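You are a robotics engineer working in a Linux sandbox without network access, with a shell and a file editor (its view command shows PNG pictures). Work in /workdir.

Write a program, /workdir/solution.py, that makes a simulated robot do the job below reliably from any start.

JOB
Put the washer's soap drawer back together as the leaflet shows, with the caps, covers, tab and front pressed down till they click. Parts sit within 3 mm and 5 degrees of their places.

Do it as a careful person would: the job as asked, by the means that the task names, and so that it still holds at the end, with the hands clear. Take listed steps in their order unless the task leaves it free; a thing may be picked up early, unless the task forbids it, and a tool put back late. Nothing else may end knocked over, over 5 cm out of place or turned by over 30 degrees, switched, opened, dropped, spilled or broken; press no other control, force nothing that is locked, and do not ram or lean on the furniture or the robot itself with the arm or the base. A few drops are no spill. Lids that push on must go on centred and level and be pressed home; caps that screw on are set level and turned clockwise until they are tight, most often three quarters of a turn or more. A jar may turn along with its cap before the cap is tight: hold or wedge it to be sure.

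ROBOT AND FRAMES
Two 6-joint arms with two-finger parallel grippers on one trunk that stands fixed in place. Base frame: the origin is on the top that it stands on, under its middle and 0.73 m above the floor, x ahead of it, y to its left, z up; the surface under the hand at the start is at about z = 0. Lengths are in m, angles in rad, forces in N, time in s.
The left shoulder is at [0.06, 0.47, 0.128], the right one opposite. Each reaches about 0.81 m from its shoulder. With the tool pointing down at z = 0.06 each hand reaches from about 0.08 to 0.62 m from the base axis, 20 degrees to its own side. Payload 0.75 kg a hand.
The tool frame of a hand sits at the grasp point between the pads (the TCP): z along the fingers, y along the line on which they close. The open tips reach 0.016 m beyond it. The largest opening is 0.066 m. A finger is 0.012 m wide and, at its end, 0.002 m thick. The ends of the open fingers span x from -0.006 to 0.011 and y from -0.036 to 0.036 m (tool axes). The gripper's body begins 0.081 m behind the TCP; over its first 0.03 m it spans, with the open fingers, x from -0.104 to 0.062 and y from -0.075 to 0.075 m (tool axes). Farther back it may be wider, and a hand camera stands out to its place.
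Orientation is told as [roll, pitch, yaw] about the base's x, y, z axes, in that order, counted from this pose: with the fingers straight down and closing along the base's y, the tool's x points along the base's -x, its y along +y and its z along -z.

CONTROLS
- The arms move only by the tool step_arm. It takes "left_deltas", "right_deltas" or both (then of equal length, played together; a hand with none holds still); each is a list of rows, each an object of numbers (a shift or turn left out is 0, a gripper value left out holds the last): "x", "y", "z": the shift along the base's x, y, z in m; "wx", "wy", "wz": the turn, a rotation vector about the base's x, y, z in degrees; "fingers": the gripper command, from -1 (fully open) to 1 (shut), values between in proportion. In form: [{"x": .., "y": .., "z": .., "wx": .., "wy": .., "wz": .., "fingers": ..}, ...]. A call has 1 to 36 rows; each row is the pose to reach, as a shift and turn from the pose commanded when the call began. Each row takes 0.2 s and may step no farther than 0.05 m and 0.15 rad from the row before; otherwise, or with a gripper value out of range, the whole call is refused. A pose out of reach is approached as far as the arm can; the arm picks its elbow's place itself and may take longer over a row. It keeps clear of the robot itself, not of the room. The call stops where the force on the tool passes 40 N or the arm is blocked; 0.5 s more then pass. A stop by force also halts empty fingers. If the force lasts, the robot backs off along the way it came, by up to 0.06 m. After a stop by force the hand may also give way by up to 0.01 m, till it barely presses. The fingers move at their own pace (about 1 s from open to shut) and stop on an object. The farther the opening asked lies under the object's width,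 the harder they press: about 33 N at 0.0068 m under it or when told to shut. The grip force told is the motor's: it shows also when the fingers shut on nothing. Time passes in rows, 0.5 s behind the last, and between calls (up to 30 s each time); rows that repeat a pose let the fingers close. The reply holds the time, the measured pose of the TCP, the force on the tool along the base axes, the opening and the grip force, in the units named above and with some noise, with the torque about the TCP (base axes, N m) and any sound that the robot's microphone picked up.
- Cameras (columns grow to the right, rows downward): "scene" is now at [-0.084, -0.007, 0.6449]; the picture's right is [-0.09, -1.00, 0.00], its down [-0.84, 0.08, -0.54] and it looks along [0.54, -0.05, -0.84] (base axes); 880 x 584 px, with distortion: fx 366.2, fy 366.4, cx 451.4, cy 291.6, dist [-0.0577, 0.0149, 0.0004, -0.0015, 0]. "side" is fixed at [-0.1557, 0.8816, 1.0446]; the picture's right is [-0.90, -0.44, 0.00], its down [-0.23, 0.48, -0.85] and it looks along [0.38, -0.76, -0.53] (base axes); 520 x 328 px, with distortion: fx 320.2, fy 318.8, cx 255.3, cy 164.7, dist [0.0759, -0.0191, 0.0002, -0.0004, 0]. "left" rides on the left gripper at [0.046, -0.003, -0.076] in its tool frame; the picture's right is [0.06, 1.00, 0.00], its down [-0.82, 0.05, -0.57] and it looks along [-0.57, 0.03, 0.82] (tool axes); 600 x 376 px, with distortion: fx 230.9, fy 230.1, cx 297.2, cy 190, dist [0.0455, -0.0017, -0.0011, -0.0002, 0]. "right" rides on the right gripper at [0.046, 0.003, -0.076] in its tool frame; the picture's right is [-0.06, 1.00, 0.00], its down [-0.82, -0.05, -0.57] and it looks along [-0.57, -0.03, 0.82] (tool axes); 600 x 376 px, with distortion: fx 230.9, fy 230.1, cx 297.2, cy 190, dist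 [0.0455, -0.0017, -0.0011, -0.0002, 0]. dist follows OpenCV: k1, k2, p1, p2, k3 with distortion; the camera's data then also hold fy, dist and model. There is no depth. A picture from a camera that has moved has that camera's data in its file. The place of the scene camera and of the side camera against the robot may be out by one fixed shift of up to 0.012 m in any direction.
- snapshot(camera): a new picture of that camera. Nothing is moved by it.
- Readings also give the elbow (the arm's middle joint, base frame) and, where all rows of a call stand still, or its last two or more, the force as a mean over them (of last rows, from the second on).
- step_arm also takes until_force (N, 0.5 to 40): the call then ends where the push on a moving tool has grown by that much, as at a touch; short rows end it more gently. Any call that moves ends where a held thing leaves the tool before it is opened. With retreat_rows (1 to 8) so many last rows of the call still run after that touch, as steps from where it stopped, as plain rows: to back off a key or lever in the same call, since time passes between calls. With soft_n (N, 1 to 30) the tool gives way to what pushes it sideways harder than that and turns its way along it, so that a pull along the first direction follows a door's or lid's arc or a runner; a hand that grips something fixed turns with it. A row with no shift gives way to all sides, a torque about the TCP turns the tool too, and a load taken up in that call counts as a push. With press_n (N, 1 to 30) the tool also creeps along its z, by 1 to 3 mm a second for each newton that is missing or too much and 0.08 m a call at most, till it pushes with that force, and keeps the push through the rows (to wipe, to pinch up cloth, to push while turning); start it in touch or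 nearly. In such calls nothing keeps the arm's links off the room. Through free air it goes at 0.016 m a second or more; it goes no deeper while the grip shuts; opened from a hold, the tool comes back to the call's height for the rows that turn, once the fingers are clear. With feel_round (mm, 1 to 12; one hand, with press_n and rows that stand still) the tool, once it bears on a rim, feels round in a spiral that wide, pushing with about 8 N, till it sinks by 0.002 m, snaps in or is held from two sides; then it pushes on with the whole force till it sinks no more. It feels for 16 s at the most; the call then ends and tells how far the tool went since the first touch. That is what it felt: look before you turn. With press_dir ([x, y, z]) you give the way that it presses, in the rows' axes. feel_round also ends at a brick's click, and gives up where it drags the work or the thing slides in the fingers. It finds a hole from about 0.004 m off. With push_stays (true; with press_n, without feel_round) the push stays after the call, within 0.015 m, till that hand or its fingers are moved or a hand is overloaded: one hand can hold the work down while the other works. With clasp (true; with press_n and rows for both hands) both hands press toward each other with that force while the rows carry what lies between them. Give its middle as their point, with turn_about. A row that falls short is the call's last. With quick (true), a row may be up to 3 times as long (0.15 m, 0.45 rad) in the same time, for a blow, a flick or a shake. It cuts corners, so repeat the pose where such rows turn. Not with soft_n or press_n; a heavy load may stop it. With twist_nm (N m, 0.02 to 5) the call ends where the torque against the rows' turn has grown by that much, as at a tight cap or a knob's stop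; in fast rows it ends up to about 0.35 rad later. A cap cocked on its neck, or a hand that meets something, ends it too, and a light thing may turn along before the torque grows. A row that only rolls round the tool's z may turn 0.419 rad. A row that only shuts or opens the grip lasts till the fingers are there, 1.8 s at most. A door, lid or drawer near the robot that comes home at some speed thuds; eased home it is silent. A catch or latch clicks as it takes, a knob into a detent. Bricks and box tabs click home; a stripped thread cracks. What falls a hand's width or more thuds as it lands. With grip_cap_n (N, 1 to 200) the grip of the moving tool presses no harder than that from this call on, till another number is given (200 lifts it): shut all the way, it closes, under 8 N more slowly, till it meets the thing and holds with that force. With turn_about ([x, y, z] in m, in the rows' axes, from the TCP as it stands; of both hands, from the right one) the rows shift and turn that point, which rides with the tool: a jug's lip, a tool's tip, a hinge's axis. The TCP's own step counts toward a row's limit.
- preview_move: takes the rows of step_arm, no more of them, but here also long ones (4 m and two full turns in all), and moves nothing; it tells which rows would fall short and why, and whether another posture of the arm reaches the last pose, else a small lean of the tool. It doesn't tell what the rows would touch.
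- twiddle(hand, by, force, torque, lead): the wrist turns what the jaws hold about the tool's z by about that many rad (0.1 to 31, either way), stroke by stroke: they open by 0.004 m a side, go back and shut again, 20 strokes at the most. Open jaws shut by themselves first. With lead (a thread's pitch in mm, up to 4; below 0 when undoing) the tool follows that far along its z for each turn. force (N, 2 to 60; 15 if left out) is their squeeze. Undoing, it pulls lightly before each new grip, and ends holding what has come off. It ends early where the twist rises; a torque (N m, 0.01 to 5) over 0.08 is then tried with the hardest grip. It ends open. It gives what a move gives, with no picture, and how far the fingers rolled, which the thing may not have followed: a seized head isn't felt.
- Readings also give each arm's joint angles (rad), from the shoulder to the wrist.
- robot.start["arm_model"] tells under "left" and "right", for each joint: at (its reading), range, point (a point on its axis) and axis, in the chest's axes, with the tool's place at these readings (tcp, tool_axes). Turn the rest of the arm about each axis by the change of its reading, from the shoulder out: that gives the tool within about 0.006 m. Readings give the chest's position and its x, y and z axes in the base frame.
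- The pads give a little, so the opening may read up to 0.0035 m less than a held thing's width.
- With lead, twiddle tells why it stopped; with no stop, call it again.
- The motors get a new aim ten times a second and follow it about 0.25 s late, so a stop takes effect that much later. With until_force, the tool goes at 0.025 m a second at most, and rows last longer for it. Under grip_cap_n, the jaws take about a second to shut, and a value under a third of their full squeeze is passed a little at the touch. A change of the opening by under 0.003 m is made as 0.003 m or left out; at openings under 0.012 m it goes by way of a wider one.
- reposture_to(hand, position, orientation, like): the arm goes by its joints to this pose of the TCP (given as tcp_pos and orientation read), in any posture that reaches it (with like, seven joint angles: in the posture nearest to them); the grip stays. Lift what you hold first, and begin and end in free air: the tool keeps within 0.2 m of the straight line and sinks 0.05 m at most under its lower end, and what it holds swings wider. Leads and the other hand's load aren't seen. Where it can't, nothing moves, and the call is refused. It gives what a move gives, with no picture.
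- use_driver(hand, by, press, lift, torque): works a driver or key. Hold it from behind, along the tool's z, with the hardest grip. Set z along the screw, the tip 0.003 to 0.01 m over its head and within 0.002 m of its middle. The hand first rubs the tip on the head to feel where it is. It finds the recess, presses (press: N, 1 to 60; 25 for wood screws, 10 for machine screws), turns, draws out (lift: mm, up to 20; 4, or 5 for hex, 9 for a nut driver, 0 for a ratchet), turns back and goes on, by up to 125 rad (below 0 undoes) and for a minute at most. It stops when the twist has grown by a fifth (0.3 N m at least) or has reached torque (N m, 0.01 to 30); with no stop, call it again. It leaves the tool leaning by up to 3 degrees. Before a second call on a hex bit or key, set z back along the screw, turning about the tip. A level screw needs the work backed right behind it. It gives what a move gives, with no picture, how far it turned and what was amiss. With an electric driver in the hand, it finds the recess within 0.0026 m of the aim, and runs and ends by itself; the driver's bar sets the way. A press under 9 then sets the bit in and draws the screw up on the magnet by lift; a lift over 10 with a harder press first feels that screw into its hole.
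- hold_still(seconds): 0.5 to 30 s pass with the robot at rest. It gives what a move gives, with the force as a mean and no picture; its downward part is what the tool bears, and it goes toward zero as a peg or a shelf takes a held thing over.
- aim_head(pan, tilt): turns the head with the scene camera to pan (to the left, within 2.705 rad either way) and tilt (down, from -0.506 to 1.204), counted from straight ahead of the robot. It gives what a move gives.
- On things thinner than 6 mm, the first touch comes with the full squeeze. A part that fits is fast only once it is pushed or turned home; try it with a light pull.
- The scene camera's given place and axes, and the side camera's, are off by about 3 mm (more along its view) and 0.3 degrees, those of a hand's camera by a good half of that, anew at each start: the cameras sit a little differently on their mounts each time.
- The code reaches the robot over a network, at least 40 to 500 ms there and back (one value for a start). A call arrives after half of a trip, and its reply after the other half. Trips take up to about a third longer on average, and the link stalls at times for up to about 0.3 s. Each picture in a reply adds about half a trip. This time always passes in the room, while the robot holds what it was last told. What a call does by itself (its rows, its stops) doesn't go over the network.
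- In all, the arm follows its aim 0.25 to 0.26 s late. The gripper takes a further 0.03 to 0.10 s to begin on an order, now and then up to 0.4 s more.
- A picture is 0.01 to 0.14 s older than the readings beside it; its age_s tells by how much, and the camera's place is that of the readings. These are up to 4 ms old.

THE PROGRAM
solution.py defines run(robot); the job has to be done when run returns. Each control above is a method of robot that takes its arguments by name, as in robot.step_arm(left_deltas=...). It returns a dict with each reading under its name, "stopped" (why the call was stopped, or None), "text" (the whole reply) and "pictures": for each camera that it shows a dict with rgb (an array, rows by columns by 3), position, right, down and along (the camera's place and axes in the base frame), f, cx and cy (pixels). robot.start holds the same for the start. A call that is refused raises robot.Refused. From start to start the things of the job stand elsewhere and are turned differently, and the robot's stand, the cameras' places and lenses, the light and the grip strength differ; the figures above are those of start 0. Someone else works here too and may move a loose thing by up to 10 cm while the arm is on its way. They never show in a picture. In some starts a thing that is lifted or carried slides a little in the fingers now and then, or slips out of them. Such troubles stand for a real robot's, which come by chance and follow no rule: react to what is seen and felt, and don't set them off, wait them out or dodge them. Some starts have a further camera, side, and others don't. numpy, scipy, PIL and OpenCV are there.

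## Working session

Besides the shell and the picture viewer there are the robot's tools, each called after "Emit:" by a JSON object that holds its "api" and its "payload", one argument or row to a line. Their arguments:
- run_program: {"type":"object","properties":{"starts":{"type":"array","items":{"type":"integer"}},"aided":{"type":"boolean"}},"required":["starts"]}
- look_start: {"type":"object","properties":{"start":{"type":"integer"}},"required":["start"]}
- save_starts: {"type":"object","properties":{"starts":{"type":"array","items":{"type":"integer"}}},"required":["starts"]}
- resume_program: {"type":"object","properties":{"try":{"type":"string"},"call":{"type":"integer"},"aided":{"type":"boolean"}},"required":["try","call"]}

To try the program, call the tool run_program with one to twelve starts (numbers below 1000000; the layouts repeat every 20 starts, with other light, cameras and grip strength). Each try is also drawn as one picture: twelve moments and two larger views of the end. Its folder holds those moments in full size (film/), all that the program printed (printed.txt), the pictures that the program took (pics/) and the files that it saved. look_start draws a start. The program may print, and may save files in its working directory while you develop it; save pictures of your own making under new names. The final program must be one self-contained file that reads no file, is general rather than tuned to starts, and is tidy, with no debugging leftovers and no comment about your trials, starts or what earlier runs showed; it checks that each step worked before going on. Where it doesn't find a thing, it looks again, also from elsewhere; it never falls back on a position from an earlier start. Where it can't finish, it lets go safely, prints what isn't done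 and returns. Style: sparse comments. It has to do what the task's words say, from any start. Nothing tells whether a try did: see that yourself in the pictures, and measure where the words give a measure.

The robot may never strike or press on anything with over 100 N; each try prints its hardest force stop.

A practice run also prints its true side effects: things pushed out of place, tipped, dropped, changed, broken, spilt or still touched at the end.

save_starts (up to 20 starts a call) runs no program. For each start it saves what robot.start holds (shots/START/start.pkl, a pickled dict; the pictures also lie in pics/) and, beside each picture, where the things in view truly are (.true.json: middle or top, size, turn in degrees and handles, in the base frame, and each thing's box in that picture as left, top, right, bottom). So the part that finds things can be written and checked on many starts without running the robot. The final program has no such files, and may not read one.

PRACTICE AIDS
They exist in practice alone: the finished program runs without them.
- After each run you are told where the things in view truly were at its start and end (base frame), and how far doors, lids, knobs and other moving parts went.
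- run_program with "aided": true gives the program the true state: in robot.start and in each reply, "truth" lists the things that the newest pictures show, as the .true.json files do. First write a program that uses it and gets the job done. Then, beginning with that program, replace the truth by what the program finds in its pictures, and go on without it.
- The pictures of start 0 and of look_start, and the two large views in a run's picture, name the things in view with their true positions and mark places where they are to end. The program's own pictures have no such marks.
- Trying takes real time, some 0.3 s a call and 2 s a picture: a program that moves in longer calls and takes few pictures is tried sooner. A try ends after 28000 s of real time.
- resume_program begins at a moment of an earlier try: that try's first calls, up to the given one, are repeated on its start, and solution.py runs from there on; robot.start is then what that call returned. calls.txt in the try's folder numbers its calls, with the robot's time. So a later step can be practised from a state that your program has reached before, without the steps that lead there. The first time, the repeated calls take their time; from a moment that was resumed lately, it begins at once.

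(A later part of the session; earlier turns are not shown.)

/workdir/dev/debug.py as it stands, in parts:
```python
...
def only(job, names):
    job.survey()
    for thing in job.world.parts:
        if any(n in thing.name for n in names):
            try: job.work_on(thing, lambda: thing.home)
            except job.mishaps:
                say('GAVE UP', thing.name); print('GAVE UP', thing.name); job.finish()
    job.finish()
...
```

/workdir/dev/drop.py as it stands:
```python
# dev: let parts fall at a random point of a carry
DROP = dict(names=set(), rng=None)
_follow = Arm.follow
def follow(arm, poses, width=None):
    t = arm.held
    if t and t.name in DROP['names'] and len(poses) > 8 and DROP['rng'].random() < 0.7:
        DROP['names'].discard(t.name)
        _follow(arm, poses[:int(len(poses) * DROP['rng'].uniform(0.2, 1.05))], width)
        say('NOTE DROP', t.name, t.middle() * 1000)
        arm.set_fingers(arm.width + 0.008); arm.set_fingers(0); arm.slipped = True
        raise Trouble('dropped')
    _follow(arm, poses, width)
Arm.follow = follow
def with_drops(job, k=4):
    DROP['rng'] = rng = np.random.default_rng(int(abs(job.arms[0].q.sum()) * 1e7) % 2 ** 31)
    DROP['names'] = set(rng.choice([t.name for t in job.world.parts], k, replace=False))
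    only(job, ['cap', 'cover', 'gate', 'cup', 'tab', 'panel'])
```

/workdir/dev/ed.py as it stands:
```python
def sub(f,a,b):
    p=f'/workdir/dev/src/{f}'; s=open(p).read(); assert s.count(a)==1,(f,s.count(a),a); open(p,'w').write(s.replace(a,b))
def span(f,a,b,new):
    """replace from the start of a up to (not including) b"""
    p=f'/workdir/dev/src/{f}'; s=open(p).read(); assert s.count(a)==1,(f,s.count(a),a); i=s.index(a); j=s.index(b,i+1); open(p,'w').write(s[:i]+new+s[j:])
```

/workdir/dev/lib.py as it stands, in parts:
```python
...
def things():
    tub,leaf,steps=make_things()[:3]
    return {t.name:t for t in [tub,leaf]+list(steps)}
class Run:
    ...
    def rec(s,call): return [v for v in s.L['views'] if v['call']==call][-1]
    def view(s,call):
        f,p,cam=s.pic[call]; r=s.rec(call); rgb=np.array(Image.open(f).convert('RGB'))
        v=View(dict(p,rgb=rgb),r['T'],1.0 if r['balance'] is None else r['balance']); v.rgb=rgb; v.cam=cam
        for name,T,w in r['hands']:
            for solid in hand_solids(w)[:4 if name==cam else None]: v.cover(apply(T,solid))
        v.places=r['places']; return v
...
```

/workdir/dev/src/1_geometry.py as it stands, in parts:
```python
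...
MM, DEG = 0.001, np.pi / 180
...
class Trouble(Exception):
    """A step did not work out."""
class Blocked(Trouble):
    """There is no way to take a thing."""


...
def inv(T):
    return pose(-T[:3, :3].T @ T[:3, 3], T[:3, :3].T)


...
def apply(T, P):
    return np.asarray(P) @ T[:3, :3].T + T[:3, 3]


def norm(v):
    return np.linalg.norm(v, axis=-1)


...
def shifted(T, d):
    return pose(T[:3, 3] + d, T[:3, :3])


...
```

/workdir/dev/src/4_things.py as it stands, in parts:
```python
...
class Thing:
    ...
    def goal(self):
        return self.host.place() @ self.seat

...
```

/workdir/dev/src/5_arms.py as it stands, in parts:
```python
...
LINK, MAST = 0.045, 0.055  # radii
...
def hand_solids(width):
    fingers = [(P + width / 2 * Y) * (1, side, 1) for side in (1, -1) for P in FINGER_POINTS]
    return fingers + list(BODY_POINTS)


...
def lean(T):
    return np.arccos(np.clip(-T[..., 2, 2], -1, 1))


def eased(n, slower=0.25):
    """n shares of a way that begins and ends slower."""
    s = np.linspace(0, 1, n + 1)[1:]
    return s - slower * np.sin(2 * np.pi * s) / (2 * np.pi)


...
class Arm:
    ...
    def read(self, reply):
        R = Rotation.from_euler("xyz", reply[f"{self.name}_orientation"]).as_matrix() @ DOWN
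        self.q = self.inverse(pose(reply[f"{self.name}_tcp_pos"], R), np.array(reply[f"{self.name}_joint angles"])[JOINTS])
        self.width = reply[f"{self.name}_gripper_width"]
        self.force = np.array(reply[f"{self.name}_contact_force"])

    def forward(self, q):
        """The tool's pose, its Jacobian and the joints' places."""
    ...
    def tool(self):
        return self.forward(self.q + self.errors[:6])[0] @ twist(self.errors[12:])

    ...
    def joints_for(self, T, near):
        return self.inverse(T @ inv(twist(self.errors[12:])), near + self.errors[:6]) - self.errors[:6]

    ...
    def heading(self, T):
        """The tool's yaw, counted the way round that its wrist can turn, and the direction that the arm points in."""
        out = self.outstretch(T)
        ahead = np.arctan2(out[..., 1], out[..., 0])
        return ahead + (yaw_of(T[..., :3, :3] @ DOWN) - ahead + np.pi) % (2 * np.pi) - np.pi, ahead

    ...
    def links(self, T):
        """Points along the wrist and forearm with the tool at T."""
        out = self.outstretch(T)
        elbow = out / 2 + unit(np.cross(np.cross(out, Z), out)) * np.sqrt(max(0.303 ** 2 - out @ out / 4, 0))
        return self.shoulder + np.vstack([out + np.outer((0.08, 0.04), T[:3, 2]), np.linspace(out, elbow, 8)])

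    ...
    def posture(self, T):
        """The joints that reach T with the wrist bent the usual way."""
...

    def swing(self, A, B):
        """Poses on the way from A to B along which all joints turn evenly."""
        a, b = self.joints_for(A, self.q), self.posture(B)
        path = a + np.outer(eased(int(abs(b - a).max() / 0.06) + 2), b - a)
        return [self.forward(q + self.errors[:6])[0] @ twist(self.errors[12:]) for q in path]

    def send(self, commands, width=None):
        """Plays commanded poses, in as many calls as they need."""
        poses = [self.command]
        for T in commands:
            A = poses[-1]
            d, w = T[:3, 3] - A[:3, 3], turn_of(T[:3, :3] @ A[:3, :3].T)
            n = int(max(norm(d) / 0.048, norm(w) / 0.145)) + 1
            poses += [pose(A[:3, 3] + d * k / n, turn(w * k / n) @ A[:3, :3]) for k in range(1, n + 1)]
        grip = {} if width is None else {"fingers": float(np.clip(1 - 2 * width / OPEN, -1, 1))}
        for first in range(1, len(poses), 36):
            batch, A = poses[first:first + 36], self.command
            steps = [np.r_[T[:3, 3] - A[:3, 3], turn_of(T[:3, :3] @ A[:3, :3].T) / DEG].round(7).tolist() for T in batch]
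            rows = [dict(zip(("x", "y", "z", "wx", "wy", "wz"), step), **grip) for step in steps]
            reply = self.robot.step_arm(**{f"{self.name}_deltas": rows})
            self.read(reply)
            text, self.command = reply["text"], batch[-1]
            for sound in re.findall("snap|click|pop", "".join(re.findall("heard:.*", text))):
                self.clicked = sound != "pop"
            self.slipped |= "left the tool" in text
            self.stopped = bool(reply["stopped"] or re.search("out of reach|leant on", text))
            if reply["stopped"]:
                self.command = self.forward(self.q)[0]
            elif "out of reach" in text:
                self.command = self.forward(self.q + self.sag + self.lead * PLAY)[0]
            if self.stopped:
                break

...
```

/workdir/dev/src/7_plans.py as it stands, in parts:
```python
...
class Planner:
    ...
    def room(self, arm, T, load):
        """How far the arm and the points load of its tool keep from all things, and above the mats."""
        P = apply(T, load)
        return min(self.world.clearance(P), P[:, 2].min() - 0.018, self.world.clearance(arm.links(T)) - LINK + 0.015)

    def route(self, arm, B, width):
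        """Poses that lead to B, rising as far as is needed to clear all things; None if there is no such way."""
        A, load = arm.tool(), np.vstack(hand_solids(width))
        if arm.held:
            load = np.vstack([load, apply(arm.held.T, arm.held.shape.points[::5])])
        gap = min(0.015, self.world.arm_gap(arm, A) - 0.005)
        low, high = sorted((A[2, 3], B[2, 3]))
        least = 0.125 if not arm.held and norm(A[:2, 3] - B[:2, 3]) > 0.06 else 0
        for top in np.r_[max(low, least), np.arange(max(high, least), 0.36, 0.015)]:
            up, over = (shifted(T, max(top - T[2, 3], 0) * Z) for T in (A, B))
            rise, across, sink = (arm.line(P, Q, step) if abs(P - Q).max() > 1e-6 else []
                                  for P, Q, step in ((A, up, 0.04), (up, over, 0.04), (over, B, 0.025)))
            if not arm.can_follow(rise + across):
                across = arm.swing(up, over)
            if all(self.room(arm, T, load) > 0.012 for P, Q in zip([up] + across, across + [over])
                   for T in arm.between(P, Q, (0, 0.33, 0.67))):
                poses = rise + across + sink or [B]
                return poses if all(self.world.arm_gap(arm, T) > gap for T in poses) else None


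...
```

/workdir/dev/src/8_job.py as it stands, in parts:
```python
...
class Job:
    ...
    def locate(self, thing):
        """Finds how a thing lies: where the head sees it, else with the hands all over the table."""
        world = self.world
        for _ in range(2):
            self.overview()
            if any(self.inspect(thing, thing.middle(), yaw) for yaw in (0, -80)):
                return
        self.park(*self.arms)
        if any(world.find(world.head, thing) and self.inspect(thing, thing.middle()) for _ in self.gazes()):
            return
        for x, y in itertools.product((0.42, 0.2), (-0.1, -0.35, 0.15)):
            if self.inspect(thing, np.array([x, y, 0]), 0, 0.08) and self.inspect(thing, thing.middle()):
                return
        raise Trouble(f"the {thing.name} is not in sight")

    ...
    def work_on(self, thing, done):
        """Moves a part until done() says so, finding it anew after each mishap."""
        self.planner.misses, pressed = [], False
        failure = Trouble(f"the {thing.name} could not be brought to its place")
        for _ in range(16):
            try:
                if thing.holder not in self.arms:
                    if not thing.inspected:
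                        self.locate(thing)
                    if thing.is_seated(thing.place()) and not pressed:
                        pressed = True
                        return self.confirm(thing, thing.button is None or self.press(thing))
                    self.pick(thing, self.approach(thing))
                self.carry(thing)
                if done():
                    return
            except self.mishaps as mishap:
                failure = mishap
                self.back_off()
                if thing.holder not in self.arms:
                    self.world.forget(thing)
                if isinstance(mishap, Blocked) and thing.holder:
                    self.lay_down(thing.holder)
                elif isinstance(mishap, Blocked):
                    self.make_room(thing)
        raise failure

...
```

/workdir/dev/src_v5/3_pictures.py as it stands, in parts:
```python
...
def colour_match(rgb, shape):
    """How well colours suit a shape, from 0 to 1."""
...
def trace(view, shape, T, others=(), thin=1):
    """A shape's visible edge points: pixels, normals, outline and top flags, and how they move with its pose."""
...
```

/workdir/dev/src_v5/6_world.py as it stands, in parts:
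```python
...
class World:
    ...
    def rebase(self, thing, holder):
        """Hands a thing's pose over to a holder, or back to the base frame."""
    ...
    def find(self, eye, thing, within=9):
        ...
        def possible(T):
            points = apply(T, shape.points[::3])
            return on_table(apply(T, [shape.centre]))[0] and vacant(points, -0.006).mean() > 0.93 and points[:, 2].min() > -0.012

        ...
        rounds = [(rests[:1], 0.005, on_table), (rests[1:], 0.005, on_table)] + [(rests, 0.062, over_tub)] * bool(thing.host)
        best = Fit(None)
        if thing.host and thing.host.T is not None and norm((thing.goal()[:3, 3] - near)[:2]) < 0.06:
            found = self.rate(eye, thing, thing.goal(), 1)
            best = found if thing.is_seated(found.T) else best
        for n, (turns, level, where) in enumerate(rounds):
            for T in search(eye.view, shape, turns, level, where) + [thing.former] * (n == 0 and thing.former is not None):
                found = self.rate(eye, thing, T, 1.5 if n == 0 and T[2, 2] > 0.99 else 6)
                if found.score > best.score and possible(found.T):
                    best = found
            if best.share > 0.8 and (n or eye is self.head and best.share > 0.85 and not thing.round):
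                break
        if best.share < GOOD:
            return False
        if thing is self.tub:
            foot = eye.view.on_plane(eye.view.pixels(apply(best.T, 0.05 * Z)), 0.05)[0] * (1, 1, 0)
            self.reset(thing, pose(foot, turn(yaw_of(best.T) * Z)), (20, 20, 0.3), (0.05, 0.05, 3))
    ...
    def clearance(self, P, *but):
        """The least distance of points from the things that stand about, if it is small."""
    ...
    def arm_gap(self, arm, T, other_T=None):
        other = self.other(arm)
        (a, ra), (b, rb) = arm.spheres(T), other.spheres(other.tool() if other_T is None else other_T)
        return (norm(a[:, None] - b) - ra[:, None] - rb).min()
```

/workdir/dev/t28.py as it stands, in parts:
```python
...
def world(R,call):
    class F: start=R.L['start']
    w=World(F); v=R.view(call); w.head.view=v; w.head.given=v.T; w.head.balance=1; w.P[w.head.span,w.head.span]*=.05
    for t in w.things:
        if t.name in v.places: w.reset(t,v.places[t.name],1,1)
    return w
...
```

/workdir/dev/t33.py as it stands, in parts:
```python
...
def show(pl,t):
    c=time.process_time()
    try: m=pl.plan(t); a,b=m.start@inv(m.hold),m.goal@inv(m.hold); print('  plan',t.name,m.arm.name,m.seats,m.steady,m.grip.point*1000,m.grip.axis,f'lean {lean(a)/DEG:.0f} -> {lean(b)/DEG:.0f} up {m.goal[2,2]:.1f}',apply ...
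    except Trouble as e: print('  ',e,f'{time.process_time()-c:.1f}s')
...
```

```bash
cd /workdir/dev; cat > /tmp/e3.py <<'E'
exec(open('/workdir/dev/ed.py').read())
span('5_arms.py','    def swing(self','    def send(self','''    def swing(self, A, B):
        """Poses on the way from A to B along which the wrist's joints turn evenly."""
        (a, b), poses = (q + self.errors[:6] for q in (self.joints_for(A, self.q), self.posture(B))), []
        for s in eased(int(abs(b - a).max() / 0.07) + 2):
            q = a + s * (b - a)
            for _ in range(3):
                T, J, _ = self.forward(q)
                miss, J = (A + s * (B - A) - T)[:3, 3], J[:3, :3]
                q[:3] += np.linalg.solve(J.T @ J + 0.004 * np.eye(3), J.T @ miss)
                q[2] = max(q[2], min(a[2], b[2], 0.8))
            poses.append(self.forward(q)[0])
        return poses[:-1] + [B]

''')
sub('7_plans.py','''        """How far the arm and the points load of its tool keep from all things, and above the mats."""
        P = apply(T, load)
        return min(self.world.clearance(P), P[:, 2].min() - 0.018, self.world.clearance(arm.links(T)) - LINK + 0.015)
''','''        """How far the arm and the points load of its tool keep from all things and the mast, and above the mats."""
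        P = apply(T, load)
        return min(self.world.clearance(P), P[:, 2].min() - 0.018, norm(P[:, :2]).min() - MAST + 0.015,
                   self.world.clearance(arm.links(T)) - LINK + 0.015)
''')
E
python3 /tmp/e3.py; cd ..; python3 dev/t33.py | tail -19; cat dev/t11.py | head -30
```

```text
015_start32:289:right gate
   no hand can bring the right gate from where it is to its place 3.6s
  plan liquid cup right False True [41.5  0.  62. ] [0. 1. 0.] lean 3 -> 0 up 1.0 [ 0.13 -0.23  0.04] 0.2s
  plan right gate right True True [ 0.  0. 63.] [0. 1. 0.] lean 51 -> 32 up 1.0 [ 0.46 -0.13  0.04] 0.2s
015_start34:324:left gate
   no hand can bring the left gate from where it is to its place 3.4s
  plan front panel right False True [-4.1  0.  70. ] [1. 0. 0.] lean 1 -> 0 up 1.0 [ 0.13 -0.23  0.04] 0.4s
  plan left gate right False False [ 0.  0. 42.] [0. 1. 0.] lean 28 -> 28 up -0.2 [ 0.17 -0.01  0.01] 3.2s
  plan left gate right False True [ 0.  0. 63.] [0. 1. 0.] lean 8 -> 10 up 0.1 [ 0.17 -0.01  0.  ] 0.8s
  plan left gate left True True [ 0.  0. 63.] [0. 1. 0.] lean 54 -> 32 up 1.0 [ 0.44 -0.01  0.04] 0.1s
015_start37:369:right gate
   no hand can bring the right gate from where it is to its place 3.7s
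  plan liquid cup right False True [41.5  0.  62. ] [0. 1. 0.] lean 2 -> 0 up 1.0 [ 0.13 -0.23  0.04] 0.2s
  plan right gate right True True [ 0.  0. 63.] [0. 1. 0.] lean 52 -> 32 up 1.0 [ 0.45 -0.14  0.04] 0.1s
  plan front panel left False True [  9. -55.  49.] [0. 1. 0.] lean 61 -> 29 up 0.0 [0.15 0.13 0.01] 0.6s
# offline: find everything in the start picture, then plan
import sys,pickle,glob,time
exec(''.join(open(f).read() for f in sorted(glob.glob('/workdir/dev/src/[1-9]_*.py'))+['/workdir/dev/debug.py']))
import json
class Fake:
    Refused=Exception
    def __init__(s,n):
        s.start=pickle.load(open(f'/workdir/shots/{n}/start.pkl','rb'))
        s.tr=[x for x in json.load(open(f'/workdir/shots/{n}/pics/000_scene.true.json')).values() if isinstance(x,list)][0]
    def snapshot(s,camera): return dict(pictures={camera:s.start['pictures'][camera]},truth=s.tr,text='')
CFG["replay"]=1
for n in map(int,sys.argv[1].split(',')):
    print('START',n); REC=Recorder(Fake(n)); job=Job(REC); w=job.world; h=w.head
    w.snap(h); w.find(h,w.tub); w.snap(h)
    for thing in sorted(w.things[1:], key=lambda t: (t is not w.leaflet, not t.shape.hue)): w.find(h,thing)
    if len(sys.argv)>2:
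      for a in w.arms: a.q=a.joints_for(a.rest,a.q)
      for t in w.parts:
        if t.T is None: continue
        for k in range(5):
            try: m=job.planner.plan(t)
            except Trouble: break
            t.T=m.goal; t.top_known=True
            if m.seats:
                hov=shifted(m.goal,(t.travel+.01)*Z)@inv(m.hold); o=w.other(m.arm); q=m.arm.q; m.arm.q=m.arm.joints_for(hov,m.arm.at)
                V=job.planner.beside(o,apply(m.goal,(0,0,t.travel+.018)),(hov,m.goal@inv(m.hold))); m.arm.q=q
                print('   watcher',V and (V[-1][:3,3]*1000,round(o.heading(V[-1])[0]/DEG),round(lean(V[-1])/DEG)))
                break
    print('cpu',time.process_time())Traceback (most recent call last):
  File "/workdir/dev/t33.py", line 19, in <module>
    w.rebase(p,arm); arm.grip=p.grips[2]; m=show(pl,p); c=time.process_time(); poses=pl.route(arm,shifted(m.goal@inv(p.T),.03*Z),.02); print(len(poses),time.process_time()-c)
                                                                                                                                             ~~~^^^^^^^
TypeError: object of type 'NoneType' has no len()
```

```bash
cd /workdir; cat > dev/t34.py <<'E'
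__name__='x'
exec(open('/workdir/dev/t33.py').read())
R=Run('015_start0'); w=world(R,248); arm=w.arms[0]
for a in w.arms: a.read(R.calls[246][2])
pl=Planner(w); p=w.parts[-1]; p.top_known=True
w.rebase(p,arm); arm.grip=p.grips[2]; m=show(pl,p); B=shifted(m.goal@inv(p.T),.03*Z); A=arm.tool()
load=np.vstack([np.vstack(hand_solids(.02)),apply(p.T,p.shape.points[::5])])
print(A[:3,3],B[:3,3])
for T in arm.swing(shifted(A,.06*Z),shifted(B,.06*Z))[::3]:
    P=apply(T,load); print(T[:3,3],f'lean {lean(T)/DEG:.0f} head {arm.heading(T)[0]/DEG:.0f} clear {w.clearance(P):.3f} z {P[:,2].min():.3f} mast {norm(P[:,:2]).min():.3f} gap {w.arm_gap(arm,T):.2f}')
print(pl.route(arm,B,.02) is not None)
E
python3 dev/t34.py
```

```text
  plan front panel left False True [  9. -55.  49.] [0. 1. 0.] lean 61 -> 29 up 0.0 [0.15 0.13 0.01] 0.6s
[0.18 0.03 0.07] [0.19 0.13 0.06]
[0.18 0.03 0.13] lean 61 head -45 clear 0.048 z 0.088 mast 0.079 gap 0.44
[0.18 0.04 0.13] lean 59 head -49 clear 0.047 z 0.084 mast 0.094 gap 0.45
[0.18 0.05 0.13] lean 57 head -53 clear 0.046 z 0.080 mast 0.082 gap 0.45
[0.18 0.05 0.13] lean 54 head -58 clear 0.046 z 0.076 mast 0.064 gap 0.46
[0.19 0.06 0.13] lean 50 head -62 clear 0.048 z 0.072 mast 0.051 gap 0.46
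[0.19 0.07 0.13] lean 44 head -67 clear 0.053 z 0.068 mast 0.049 gap 0.46
[0.19 0.08 0.13] lean 37 head -73 clear 0.059 z 0.065 mast 0.056 gap 0.45
[0.19 0.09 0.13] lean 27 head -78 clear 0.060 z 0.063 mast 0.063 gap 0.43
[0.19 0.1  0.13] lean 18 head -83 clear 0.057 z 0.065 mast 0.068 gap 0.41
[0.19 0.11 0.13] lean 11 head -86 clear 0.054 z 0.069 mast 0.075 gap 0.40
[0.19 0.12 0.12] lean 13 head -88 clear 0.054 z 0.075 mast 0.084 gap 0.39
[0.19 0.12 0.12] lean 22 head -89 clear 0.057 z 0.084 mast 0.094 gap 0.39
False
```

```bash
cd /workdir/dev; cat > /tmp/e4.py <<'E'
exec(open('/workdir/dev/ed.py').read())
sub('7_plans.py','''                across = arm.swing(up, over)
''','''                across = arm.swing(up, over)
            across = [shifted(T, 1.3 * max(MAST + 0.005 - norm(apply(T, load)[:, :2]).min(), 0) * X) for T in across]
''')
E
python3 /tmp/e4.py; cd ..; python3 dev/t34.py | tail -1; python3 dev/t11.py 0,1,4 plan | grep -E "START|PLAN|watcher|FAILED|TROUBLE" | cut -c1-120
```

```text
True
START 0
[2 0s]   find FAILED scene leaflet 154/0.53/2/0.9 234/0.46/1/0.9 234/0.45/1/0.9 258/0.43/1/0.9 cpu 8
[2 0s] PLAN bleach cap left table  cost 0 pick yaw -38 lean 0; goal yaw -75 lean 0 cpu 64
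[2 0s] PLAN bleach cap right seat  cost 0 pick yaw 75 lean 0; goal yaw 45 lean 0 cpu 64
   watcher (array([258.8,  34.7, 133. ]), -45, 48)
[2 0s] PLAN softener cap left table  cost 0 pick yaw -45 lean 0; goal yaw -75 lean 0 cpu 65
[2 0s] PLAN softener cap right seat  cost 0 pick yaw 75 lean 0; goal yaw 45 lean 0 cpu 65
   watcher (array([288.8, -25.8, 133. ]), -45, 48)
[2 0s] PLAN softener cover left table  cost 0 pick yaw 2 lean 2; goal yaw -45 lean 0 cpu 65
[2 0s] PLAN softener cover right seat  cost 0 pick yaw -45 lean 0; goal yaw -0 lean 0 cpu 65
   watcher (array([340.2,   9.4, 150. ]), -90, 48)
[2 0s] PLAN bleach cover left table  cost 0 pick yaw 10 lean 2; goal yaw -45 lean 0 cpu 65
[2 0s] PLAN bleach cover right seat  cost 0 pick yaw -45 lean 0; goal yaw -0 lean 0 cpu 66
   watcher (array([325.3,  69.8, 150. ]), -90, 48)
[2 0s] PLAN right gate right seat  cost 0 pick yaw 88 lean 1; goal yaw 90 lean 0 cpu 66
   watcher (array([349.3, -51.4, 150. ]), -30, 48)
[2 0s] PLAN left gate right rescue  cost 56 pick yaw -43 lean 56; goal yaw 2 lean 56 cpu 68
[2 0s] PLAN left gate left table  cost 2 pick yaw -174 lean 34; goal yaw -90 lean 2 cpu 69
[2 0s] PLAN left gate left seat  cost 32 pick yaw -90 lean 54; goal yaw -180 lean 32 cpu 69
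   watcher (array([460.4, -86.2, 137.2]), 105, 48)
[2 0s] PLAN liquid cup right seat  cost 16 pick yaw 0 lean 15; goal yaw -0 lean 16 cpu 70
   watcher (array([292. , 126.5, 150. ]), -75, 48)
[2 0s] PLAN release tab right table  cost 30 pick yaw 90 lean 56; goal yaw 90 lean 30 cpu 71
[2 0s] PLAN release tab right table  cost 32 pick yaw 90 lean 58; goal yaw 90 lean 32 cpu 71
[2 0s] PLAN release tab right seat  cost 8 pick yaw 0 lean 8; goal yaw -0 lean 8 cpu 71
   watcher (array([445.6,  69.6, 147. ]), -90, 48)
[2 0s] PLAN short cap left table  cost 0 pick yaw -60 lean 0; goal yaw -75 lean 0 cpu 71
[2 0s] PLAN short cap left seat  cost 0 pick yaw -75 lean 0; goal yaw -60 lean 0 cpu 71
   watcher (array([192. , -65.6, 175.8]), 30, 36)
[2 0s] PLAN front panel right table  cost 0 pick yaw 90 lean 48; goal yaw 135 lean 0 cpu 72
[2 0s] PLAN front panel right seat  cost 0 pick yaw -45 lean 0; goal yaw 90 lean 0 cpu 72
   watcher (array([141.9,  60.8, 139.6]), -45, 48)
START 1
[4 0s]   find FAILED scene leaflet 143/0.45/1/0.9 227/0.35/0/0.9 245/0.32/0/0.9 227/0.33/0/0.9 cpu 80
[4 0s] PLAN bleach cap left table  cost 0 pick yaw -52 lean 0; goal yaw -75 lean 0 cpu 91
[4 0s] PLAN bleach cap right seat  cost 0 pick yaw 75 lean 0; goal yaw 45 lean 0 cpu 91
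   watcher (array([260.9,  31.8, 132.6]), -45, 48)
[4 0s] PLAN softener cap left table  cost 0 pick yaw -37 lean 0; goal yaw -75 lean 0 cpu 91
[4 0s] PLAN softener cap right seat  cost 0 pick yaw 75 lean 0; goal yaw 45 lean 0 cpu 91
   watcher (array([291.1, -28.5, 132.6]), -45, 48)
[4 0s] PLAN softener cover left table  cost 0 pick yaw 0 lean 1; goal yaw -45 lean 0 cpu 91
[4 0s] PLAN softener cover right seat  cost 0 pick yaw -45 lean 0; goal yaw 0 lean 0 cpu 91
   watcher (array([342.6,   6.1, 149.6]), -90, 48)
[4 0s] PLAN bleach cover left table  cost 0 pick yaw 0 lean 1; goal yaw -45 lean 0 cpu 92
[4 0s] PLAN bleach cover right seat  cost 0 pick yaw -45 lean 0; goal yaw 0 lean 0 cpu 92
   watcher (array([327.4,  66.5, 149.6]), -90, 48)
[4 0s] PLAN right gate right seat  cost 0 pick yaw 98 lean 3; goal yaw 90 lean 0 cpu 92
   watcher (array([351.6, -53.7, 149.6]), -30, 48)
[4 0s] PLAN left gate right seat  cost 24 pick yaw 99 lean 24; goal yaw 90 lean 24 cpu 93
   watcher (array([310.2,   5. , 149.6]), 0, 48)
[4 0s] PLAN liquid cup right seat  cost 16 pick yaw 9 lean 15; goal yaw 0 lean 16 cpu 93
   watcher (array([293.9, 123.3, 149.6]), -75, 48)
[4 0s] PLAN release tab right table  cost 30 pick yaw 94 lean 50; goal yaw 90 lean 30 cpu 94
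[4 0s] PLAN release tab right table  cost 32 pick yaw 90 lean 58; goal yaw 90 lean 32 cpu 94
[4 0s] PLAN release tab right seat  cost 8 pick yaw 0 lean 8; goal yaw 0 lean 8 cpu 94
   watcher (array([447.7,  66.9, 146.6]), -90, 48)
[4 0s] PLAN short cap left table  cost 0 pick yaw -52 lean 0; goal yaw -75 lean 0 cpu 94
[4 0s] PLAN short cap right seat  cost 0 pick yaw 75 lean 0; goal yaw 60 lean 0 cpu 95
   watcher (array([204.9,  66.6, 129.6]), -30, 48)
[4 0s] PLAN front panel right seat  cost 0 pick yaw 98 lean 1; goal yaw 90 lean 0 cpu 95
   watcher (array([372.4,  54. , 139.2]), -135, 48)
START 4
[6 0s]   find FAILED scene leaflet 161/0.60/4/0.9 160/0.61/4/0.9 234/0.47/1/0.9 234/0.46/1/0.9 cpu 104
[6 0s] PLAN bleach cap left table  cost 0 pick yaw -53 lean 0; goal yaw -75 lean 0 cpu 116
[6 0s] PLAN bleach cap right seat  cost 0 pick yaw 75 lean 0; goal yaw 45 lean 0 cpu 116
   watcher (array([250.6,  27.3, 133.1]), -45, 48)
[6 0s] PLAN softener cap left table  cost 48 pick yaw -14 lean 41; goal yaw 45 lean 48 cpu 117
[6 0s] PLAN softener cap right seat  cost 0 pick yaw 75 lean 0; goal yaw 45 lean 0 cpu 117
   watcher (array([280.7, -33.1, 133.1]), -45, 48)
[6 0s] PLAN softener cover left table  cost 0 pick yaw 0 lean 1; goal yaw -45 lean 0 cpu 117
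[6 0s] PLAN softener cover right seat  cost 0 pick yaw -45 lean 0; goal yaw 0 lean 0 cpu 117
   watcher (array([332.2,   1.7, 150. ]), -90, 48)
[6 0s] PLAN bleach cover left table  cost 0 pick yaw 0 lean 1; goal yaw -45 lean 0 cpu 118
[6 0s] PLAN bleach cover right seat  cost 0 pick yaw -45 lean 0; goal yaw 0 lean 0 cpu 118
   watcher (array([317.1,  62.1, 150.1]), -90, 48)
[6 0s] PLAN right gate right seat  cost 0 pick yaw 89 lean 2; goal yaw 90 lean 0 cpu 118
   watcher (array([341.1, -58.4, 150.1]), -30, 48)
[6 0s] PLAN left gate right seat  cost 24 pick yaw 91 lean 24; goal yaw 90 lean 24 cpu 119
   watcher (array([300. ,   0.3, 150.1]), 0, 48)
[6 0s] PLAN liquid cup right seat  cost 8 pick yaw 0 lean 8; goal yaw 0 lean 8 cpu 119
   watcher (array([288.4, 101.4, 174.4]), -75, 36)
[6 0s] PLAN release tab right seat  cost 8 pick yaw 1 lean 8; goal yaw 0 lean 8 cpu 120
   watcher (array([437.4,  62.2, 147.1]), -90, 48)
[6 0s] PLAN short cap left table  cost 0 pick yaw -60 lean 0; goal yaw -75 lean 0 cpu 120
[6 0s] PLAN short cap right seat  cost 0 pick yaw 75 lean 0; goal yaw 60 lean 0 cpu 120
   watcher (array([194.7,  62.3, 130.1]), -30, 48)
[6 0s] PLAN front panel right seat  cost 0 pick yaw 90 lean 1; goal yaw 90 lean 0 cpu 121
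   watcher (array([362.1,  49.8, 139.7]), -135, 48)
```

```bash
cd /workdir; cat > dev/t35.py <<'E'
exec(open('/workdir/dev/lib.py').read())
Th=things()
def clutter(view, shape, T, others):
    uv = trace(view, shape, T)[0]
    inside = np.zeros_like(view.free)
    cv2.fillConvexPoly(inside, cv2.convexHull(np.int32(uv)), 1)
    gap = int(2 + 0.5 * shape.step * view.f[0] / norm(apply(T, shape.centre) - view.T[:3, 3]))
    for point in np.int32(uv):
        cv2.circle(inside, tuple(point), gap + 1, 0, -1)
    grey = view.image.mean(2)
    busy = cv2.morphologyEx(view.image, cv2.MORPH_GRADIENT, np.ones((3, 3))).mean(2) > 10 + 0.12 * grey
    m = (inside & view.free) > 0
    return busy[m].sum() / (m.sum() + 30), (colour_match(view.image,shape)[m]).mean(), m.sum(), len(trace(view,shape,T,others)[0])/len(uv)
for run in ('015_start27','015_start37','015_start36','015_start0','013_start8','013_start2','014_start28','014_start21'):
    R=Run(run); L=open(R.dir+'/debug.txt').read().split('\n'); n=0; seen=set()
    for i,l in enumerate(L[:-1]):
        m=re.match(r'\[(\d+) .*track (\w+) (front panel|liquid cup) ok \S+ (\S+) .*err \[(.*)\]',l)
        if not m or 'find ok' not in L[i+1]: continue
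        e=norm(np.array(m[5].split(),float)); key=(m[2],m[3],int(e/15),m[4][:2])
        if key in seen: continue
        seen.add(key)
        v=R.view(int(m[1])); rec=[r for r in R.L['views'] if r['call']==int(m[1]) and r['thing']==m[3]][-1]; T=rec['places'][m[3]]
        print(run,m[1],m[2],m[3][-5:],m[4],f'err {e:.0f}',np.array(clutter(v,Th[m[3]].shape,T,[(Th[k].shape,P) for k,P in rec['places'].items() if k!=m[3]])))
E
python3 dev/t35.py 2>&1 | sort -k7,7n | awk '{printf "%s\n", $0}' | cut -c5-100 | head -90
```

```text
t = ret.dtype.type(ret / rcount)
turn busy[m].sum() / (m.sum() + 30), (colour_match(view.image,shape)[m]).mean(), m.sum(), len(tr
kdir/dev/t35.py:13: RuntimeWarning: Mean of empty slice.
start21 354 right d cup 270/0.91/68 err 2 [   0.03    1.   9457.      1.  ]
start21 4 scene d cup 260/0.95/70 err 12 [  0.12   1.   789.     1.  ]
start28 378 right d cup 270/0.88/62 err 3 [   0.03    1.   9854.      1.  ]
start28 4 scene d cup 262/0.91/69 err 11 [  0.12   1.   914.     1.  ]
start0 111 right d cup 270/0.93/69 err 2 [   0.04    1.   9888.      1.  ]
start0 4 scene d cup 262/0.87/62 err 7 [  0.09   1.   377.     1.  ]
start27 4 scene d cup 262/0.96/71 err 6 [  0.13   1.   591.     1.  ]
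start27 459 right d cup 270/0.89/68 err 4 [   0.05    1.   9011.      1.  ]
start36 1141 right d cup 270/0.96/72 err 4 [    0.04     0.99 10369.       1.  ]
start36 4 scene d cup 262/0.97/69 err 14 [  0.15   1.   457.     1.  ]
start37 4 scene d cup 262/0.92/66 err 8 [  0.09   1.   913.     1.  ]
start37 465 right d cup 270/0.95/70 err 2 [   0.04    1.   9876.      1.  ]
start37 478 scene d cup 50/0.98/14 err 222 [  0.     0.86 690.     1.  ]
start37 482 right d cup 33/1.00/10 err 173 [  0.07   0.   474.     0.69]
start37 484 scene d cup 50/1.00/14 err 132 [  0.07   0.93 781.     1.  ]
start37 488 left d cup 41/0.93/13 err 37 [ 0.05  1.   53.    1.  ]
start37 490 scene d cup 55/0.78/14 err 40 [  0.21   0.99 429.     0.79]
start37 492 left d cup 33/0.88/9 err 52 [ 0. nan  0.  1.]
start37 496 scene d cup 50/1.00/17 err 53 [  0.25   1.   848.     1.  ]
start37 498 right d cup 32/0.88/8 err 124 [ 0. nan  0.  1.]
start37 502 left d cup 17/1.00/5 err 144 [ 0. nan  0.  1.]
start37 510 left d cup 39/0.95/11 err 185 [0. 1. 7. 1.]
start37 522 left d cup 17/1.00/5 err 127 [ 0. nan  0.  1.]
start37 528 left d cup 37/0.97/13 err 42 [  0.27   1.   111.     0.86]
start37 676 right panel 274/0.77/52 err 1 [   0.2    1.  9342.     1. ]
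start21 486 right panel 277/0.74/50 err 3 [   0.2    1.  8303.     1. ]
start0 20 right panel 243/0.78/60 err 4 [    0.03     1.   15859.       1.  ]
start27 617 right panel 265/0.75/55 err 4 [   0.19    1.   8446.      1.  ]
start0 4 scene panel 278/0.83/75 err 5 [  0.02   1.   773.     1.  ]
start36 1303 right panel 275/0.79/55 err 5 [   0.2    1.  8475.     1. ]
start37 4 scene panel 266/0.86/59 err 5 [   0.18    1.   2747.      0.95]
start27 4 scene panel 265/0.89/61 err 6 [   0.22    1.   1861.      0.95]
start36 1316 scene panel 278/0.88/70 err 6 [   0.12    1.   1181.      1.  ]
start36 1344 right panel 214/0.92/58 err 6 [   0.16    1.   6381.      1.  ]
start28 506 right panel 257/0.77/56 err 7 [    0.01     1.   26953.       0.99]
start36 1318 right panel 242/0.81/62 err 7 [    0.05     1.   15211.       1.  ]
start21 4 scene panel 272/0.92/65 err 9 [   0.21    1.   2136.      0.98]
start36 4 scene panel 265/0.87/61 err 11 [   0.21    1.   1568.      0.95]
start28 4 scene panel 318/0.89/78 err 20 [   0.03    1.   2820.      1.  ]
start36 1338 right panel 202/0.88/56 err 26 [   0.11    1.   5163.      1.  ]
start36 1342 scene panel 362/0.72/76 err 41 [  0.52   1.   499.     1.  ]
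start36 1336 scene panel 367/0.65/69 err 52 [  0.5   1.  658.    1. ]
start27 675 right panel 215/0.73/51 err 196 [   0.21    1.   2673.      1.  ]
start27 749 scene panel 261/0.74/56 err 196 [   0.42    0.96 2550.      0.97]
start27 640 scene panel 278/0.74/61 err 198 [   0.28    0.94 2517.      1.  ]
start27 642 left panel 202/0.77/42 err 200 [   0.12    0.93 8443.      1.  ]
start27 634 scene panel 309/0.61/59 err 206 [  0.35   1.   351.     0.88]
start27 723 left panel 245/0.69/45 err 206 [   0.18    0.94 8795.      1.  ]
start27 745 scene panel 207/0.70/48 err 206 [   0.33    0.91 1751.      1.  ]
start27 652 scene panel 311/0.62/59 err 207 [  0.34   1.   388.     0.85]
start27 721 scene panel 243/0.73/57 err 207 [   0.31    0.92 1980.      1.  ]
start27 772 left panel 278/0.79/62 err 216 [   0.16    0.96 8513.      1.  ]
start27 705 scene panel 306/0.70/65 err 245 [   0.05    1.   1239.      1.  ]
start27 677 right panel 197/0.76/51 err 271 [   0.03    1.   2431.      0.73]
```

```bash
cd /workdir/dev; cat > /tmp/e5.py <<'E'
exec(open('/workdir/dev/ed.py').read())
sub('6_world.py','''if found.score > best.score and possible(found.T):''','''if found.score > best.score and (shape.hue or found.count > 100) and possible(found.T):''')
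sub('8_job.py','''raise Trouble(f"the {thing.name} is not in sight")''','''raise Blocked(f"the {thing.name} is not in sight")''')
sub('1_geometry.py','There is no way to take a thing.','A thing is out of sight, or there is no way to take it.')
sub('8_job.py','''        self.planner.misses, pressed = [], False
''','''        self.planner.misses, pressed, patience = [], False, 18
''')
sub('8_job.py','''        for _ in range(16):
            try:
''','''        while patience > 0:
            patience -= 1
            try:
''')
sub('8_job.py','''                elif isinstance(mishap, Blocked):
''','''                elif isinstance(mishap, Blocked):
                    patience -= 2
''')
E
python3 /tmp/e5.py
cat > x31.py <<'E'
def main(job):
    T = REC.truth
    if any('panel' in t['name'] and t['centre'][2] < 0.02 for t in T) or not any('panel' in t['name'] for t in T): only(job, ['panel'])
    elif any('long' in t['name'] and t['centre'][2] < 0.022 for t in T): only(job, ['bleach cap', 'softener cap'])
    else:
        DROP['rng'] = rng = np.random.default_rng(int(abs(job.arms[0].q.sum()) * 1e7) % 2 ** 31)
        DROP['names'] = set(rng.choice(['right gate', 'left gate', 'liquid cup', 'release tab', 'front panel'], 2, replace=False))
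        only(job, list(DROP['names']))
E
./build.sh drop.py x31.py
```

```text
1830 ../solution.py
```

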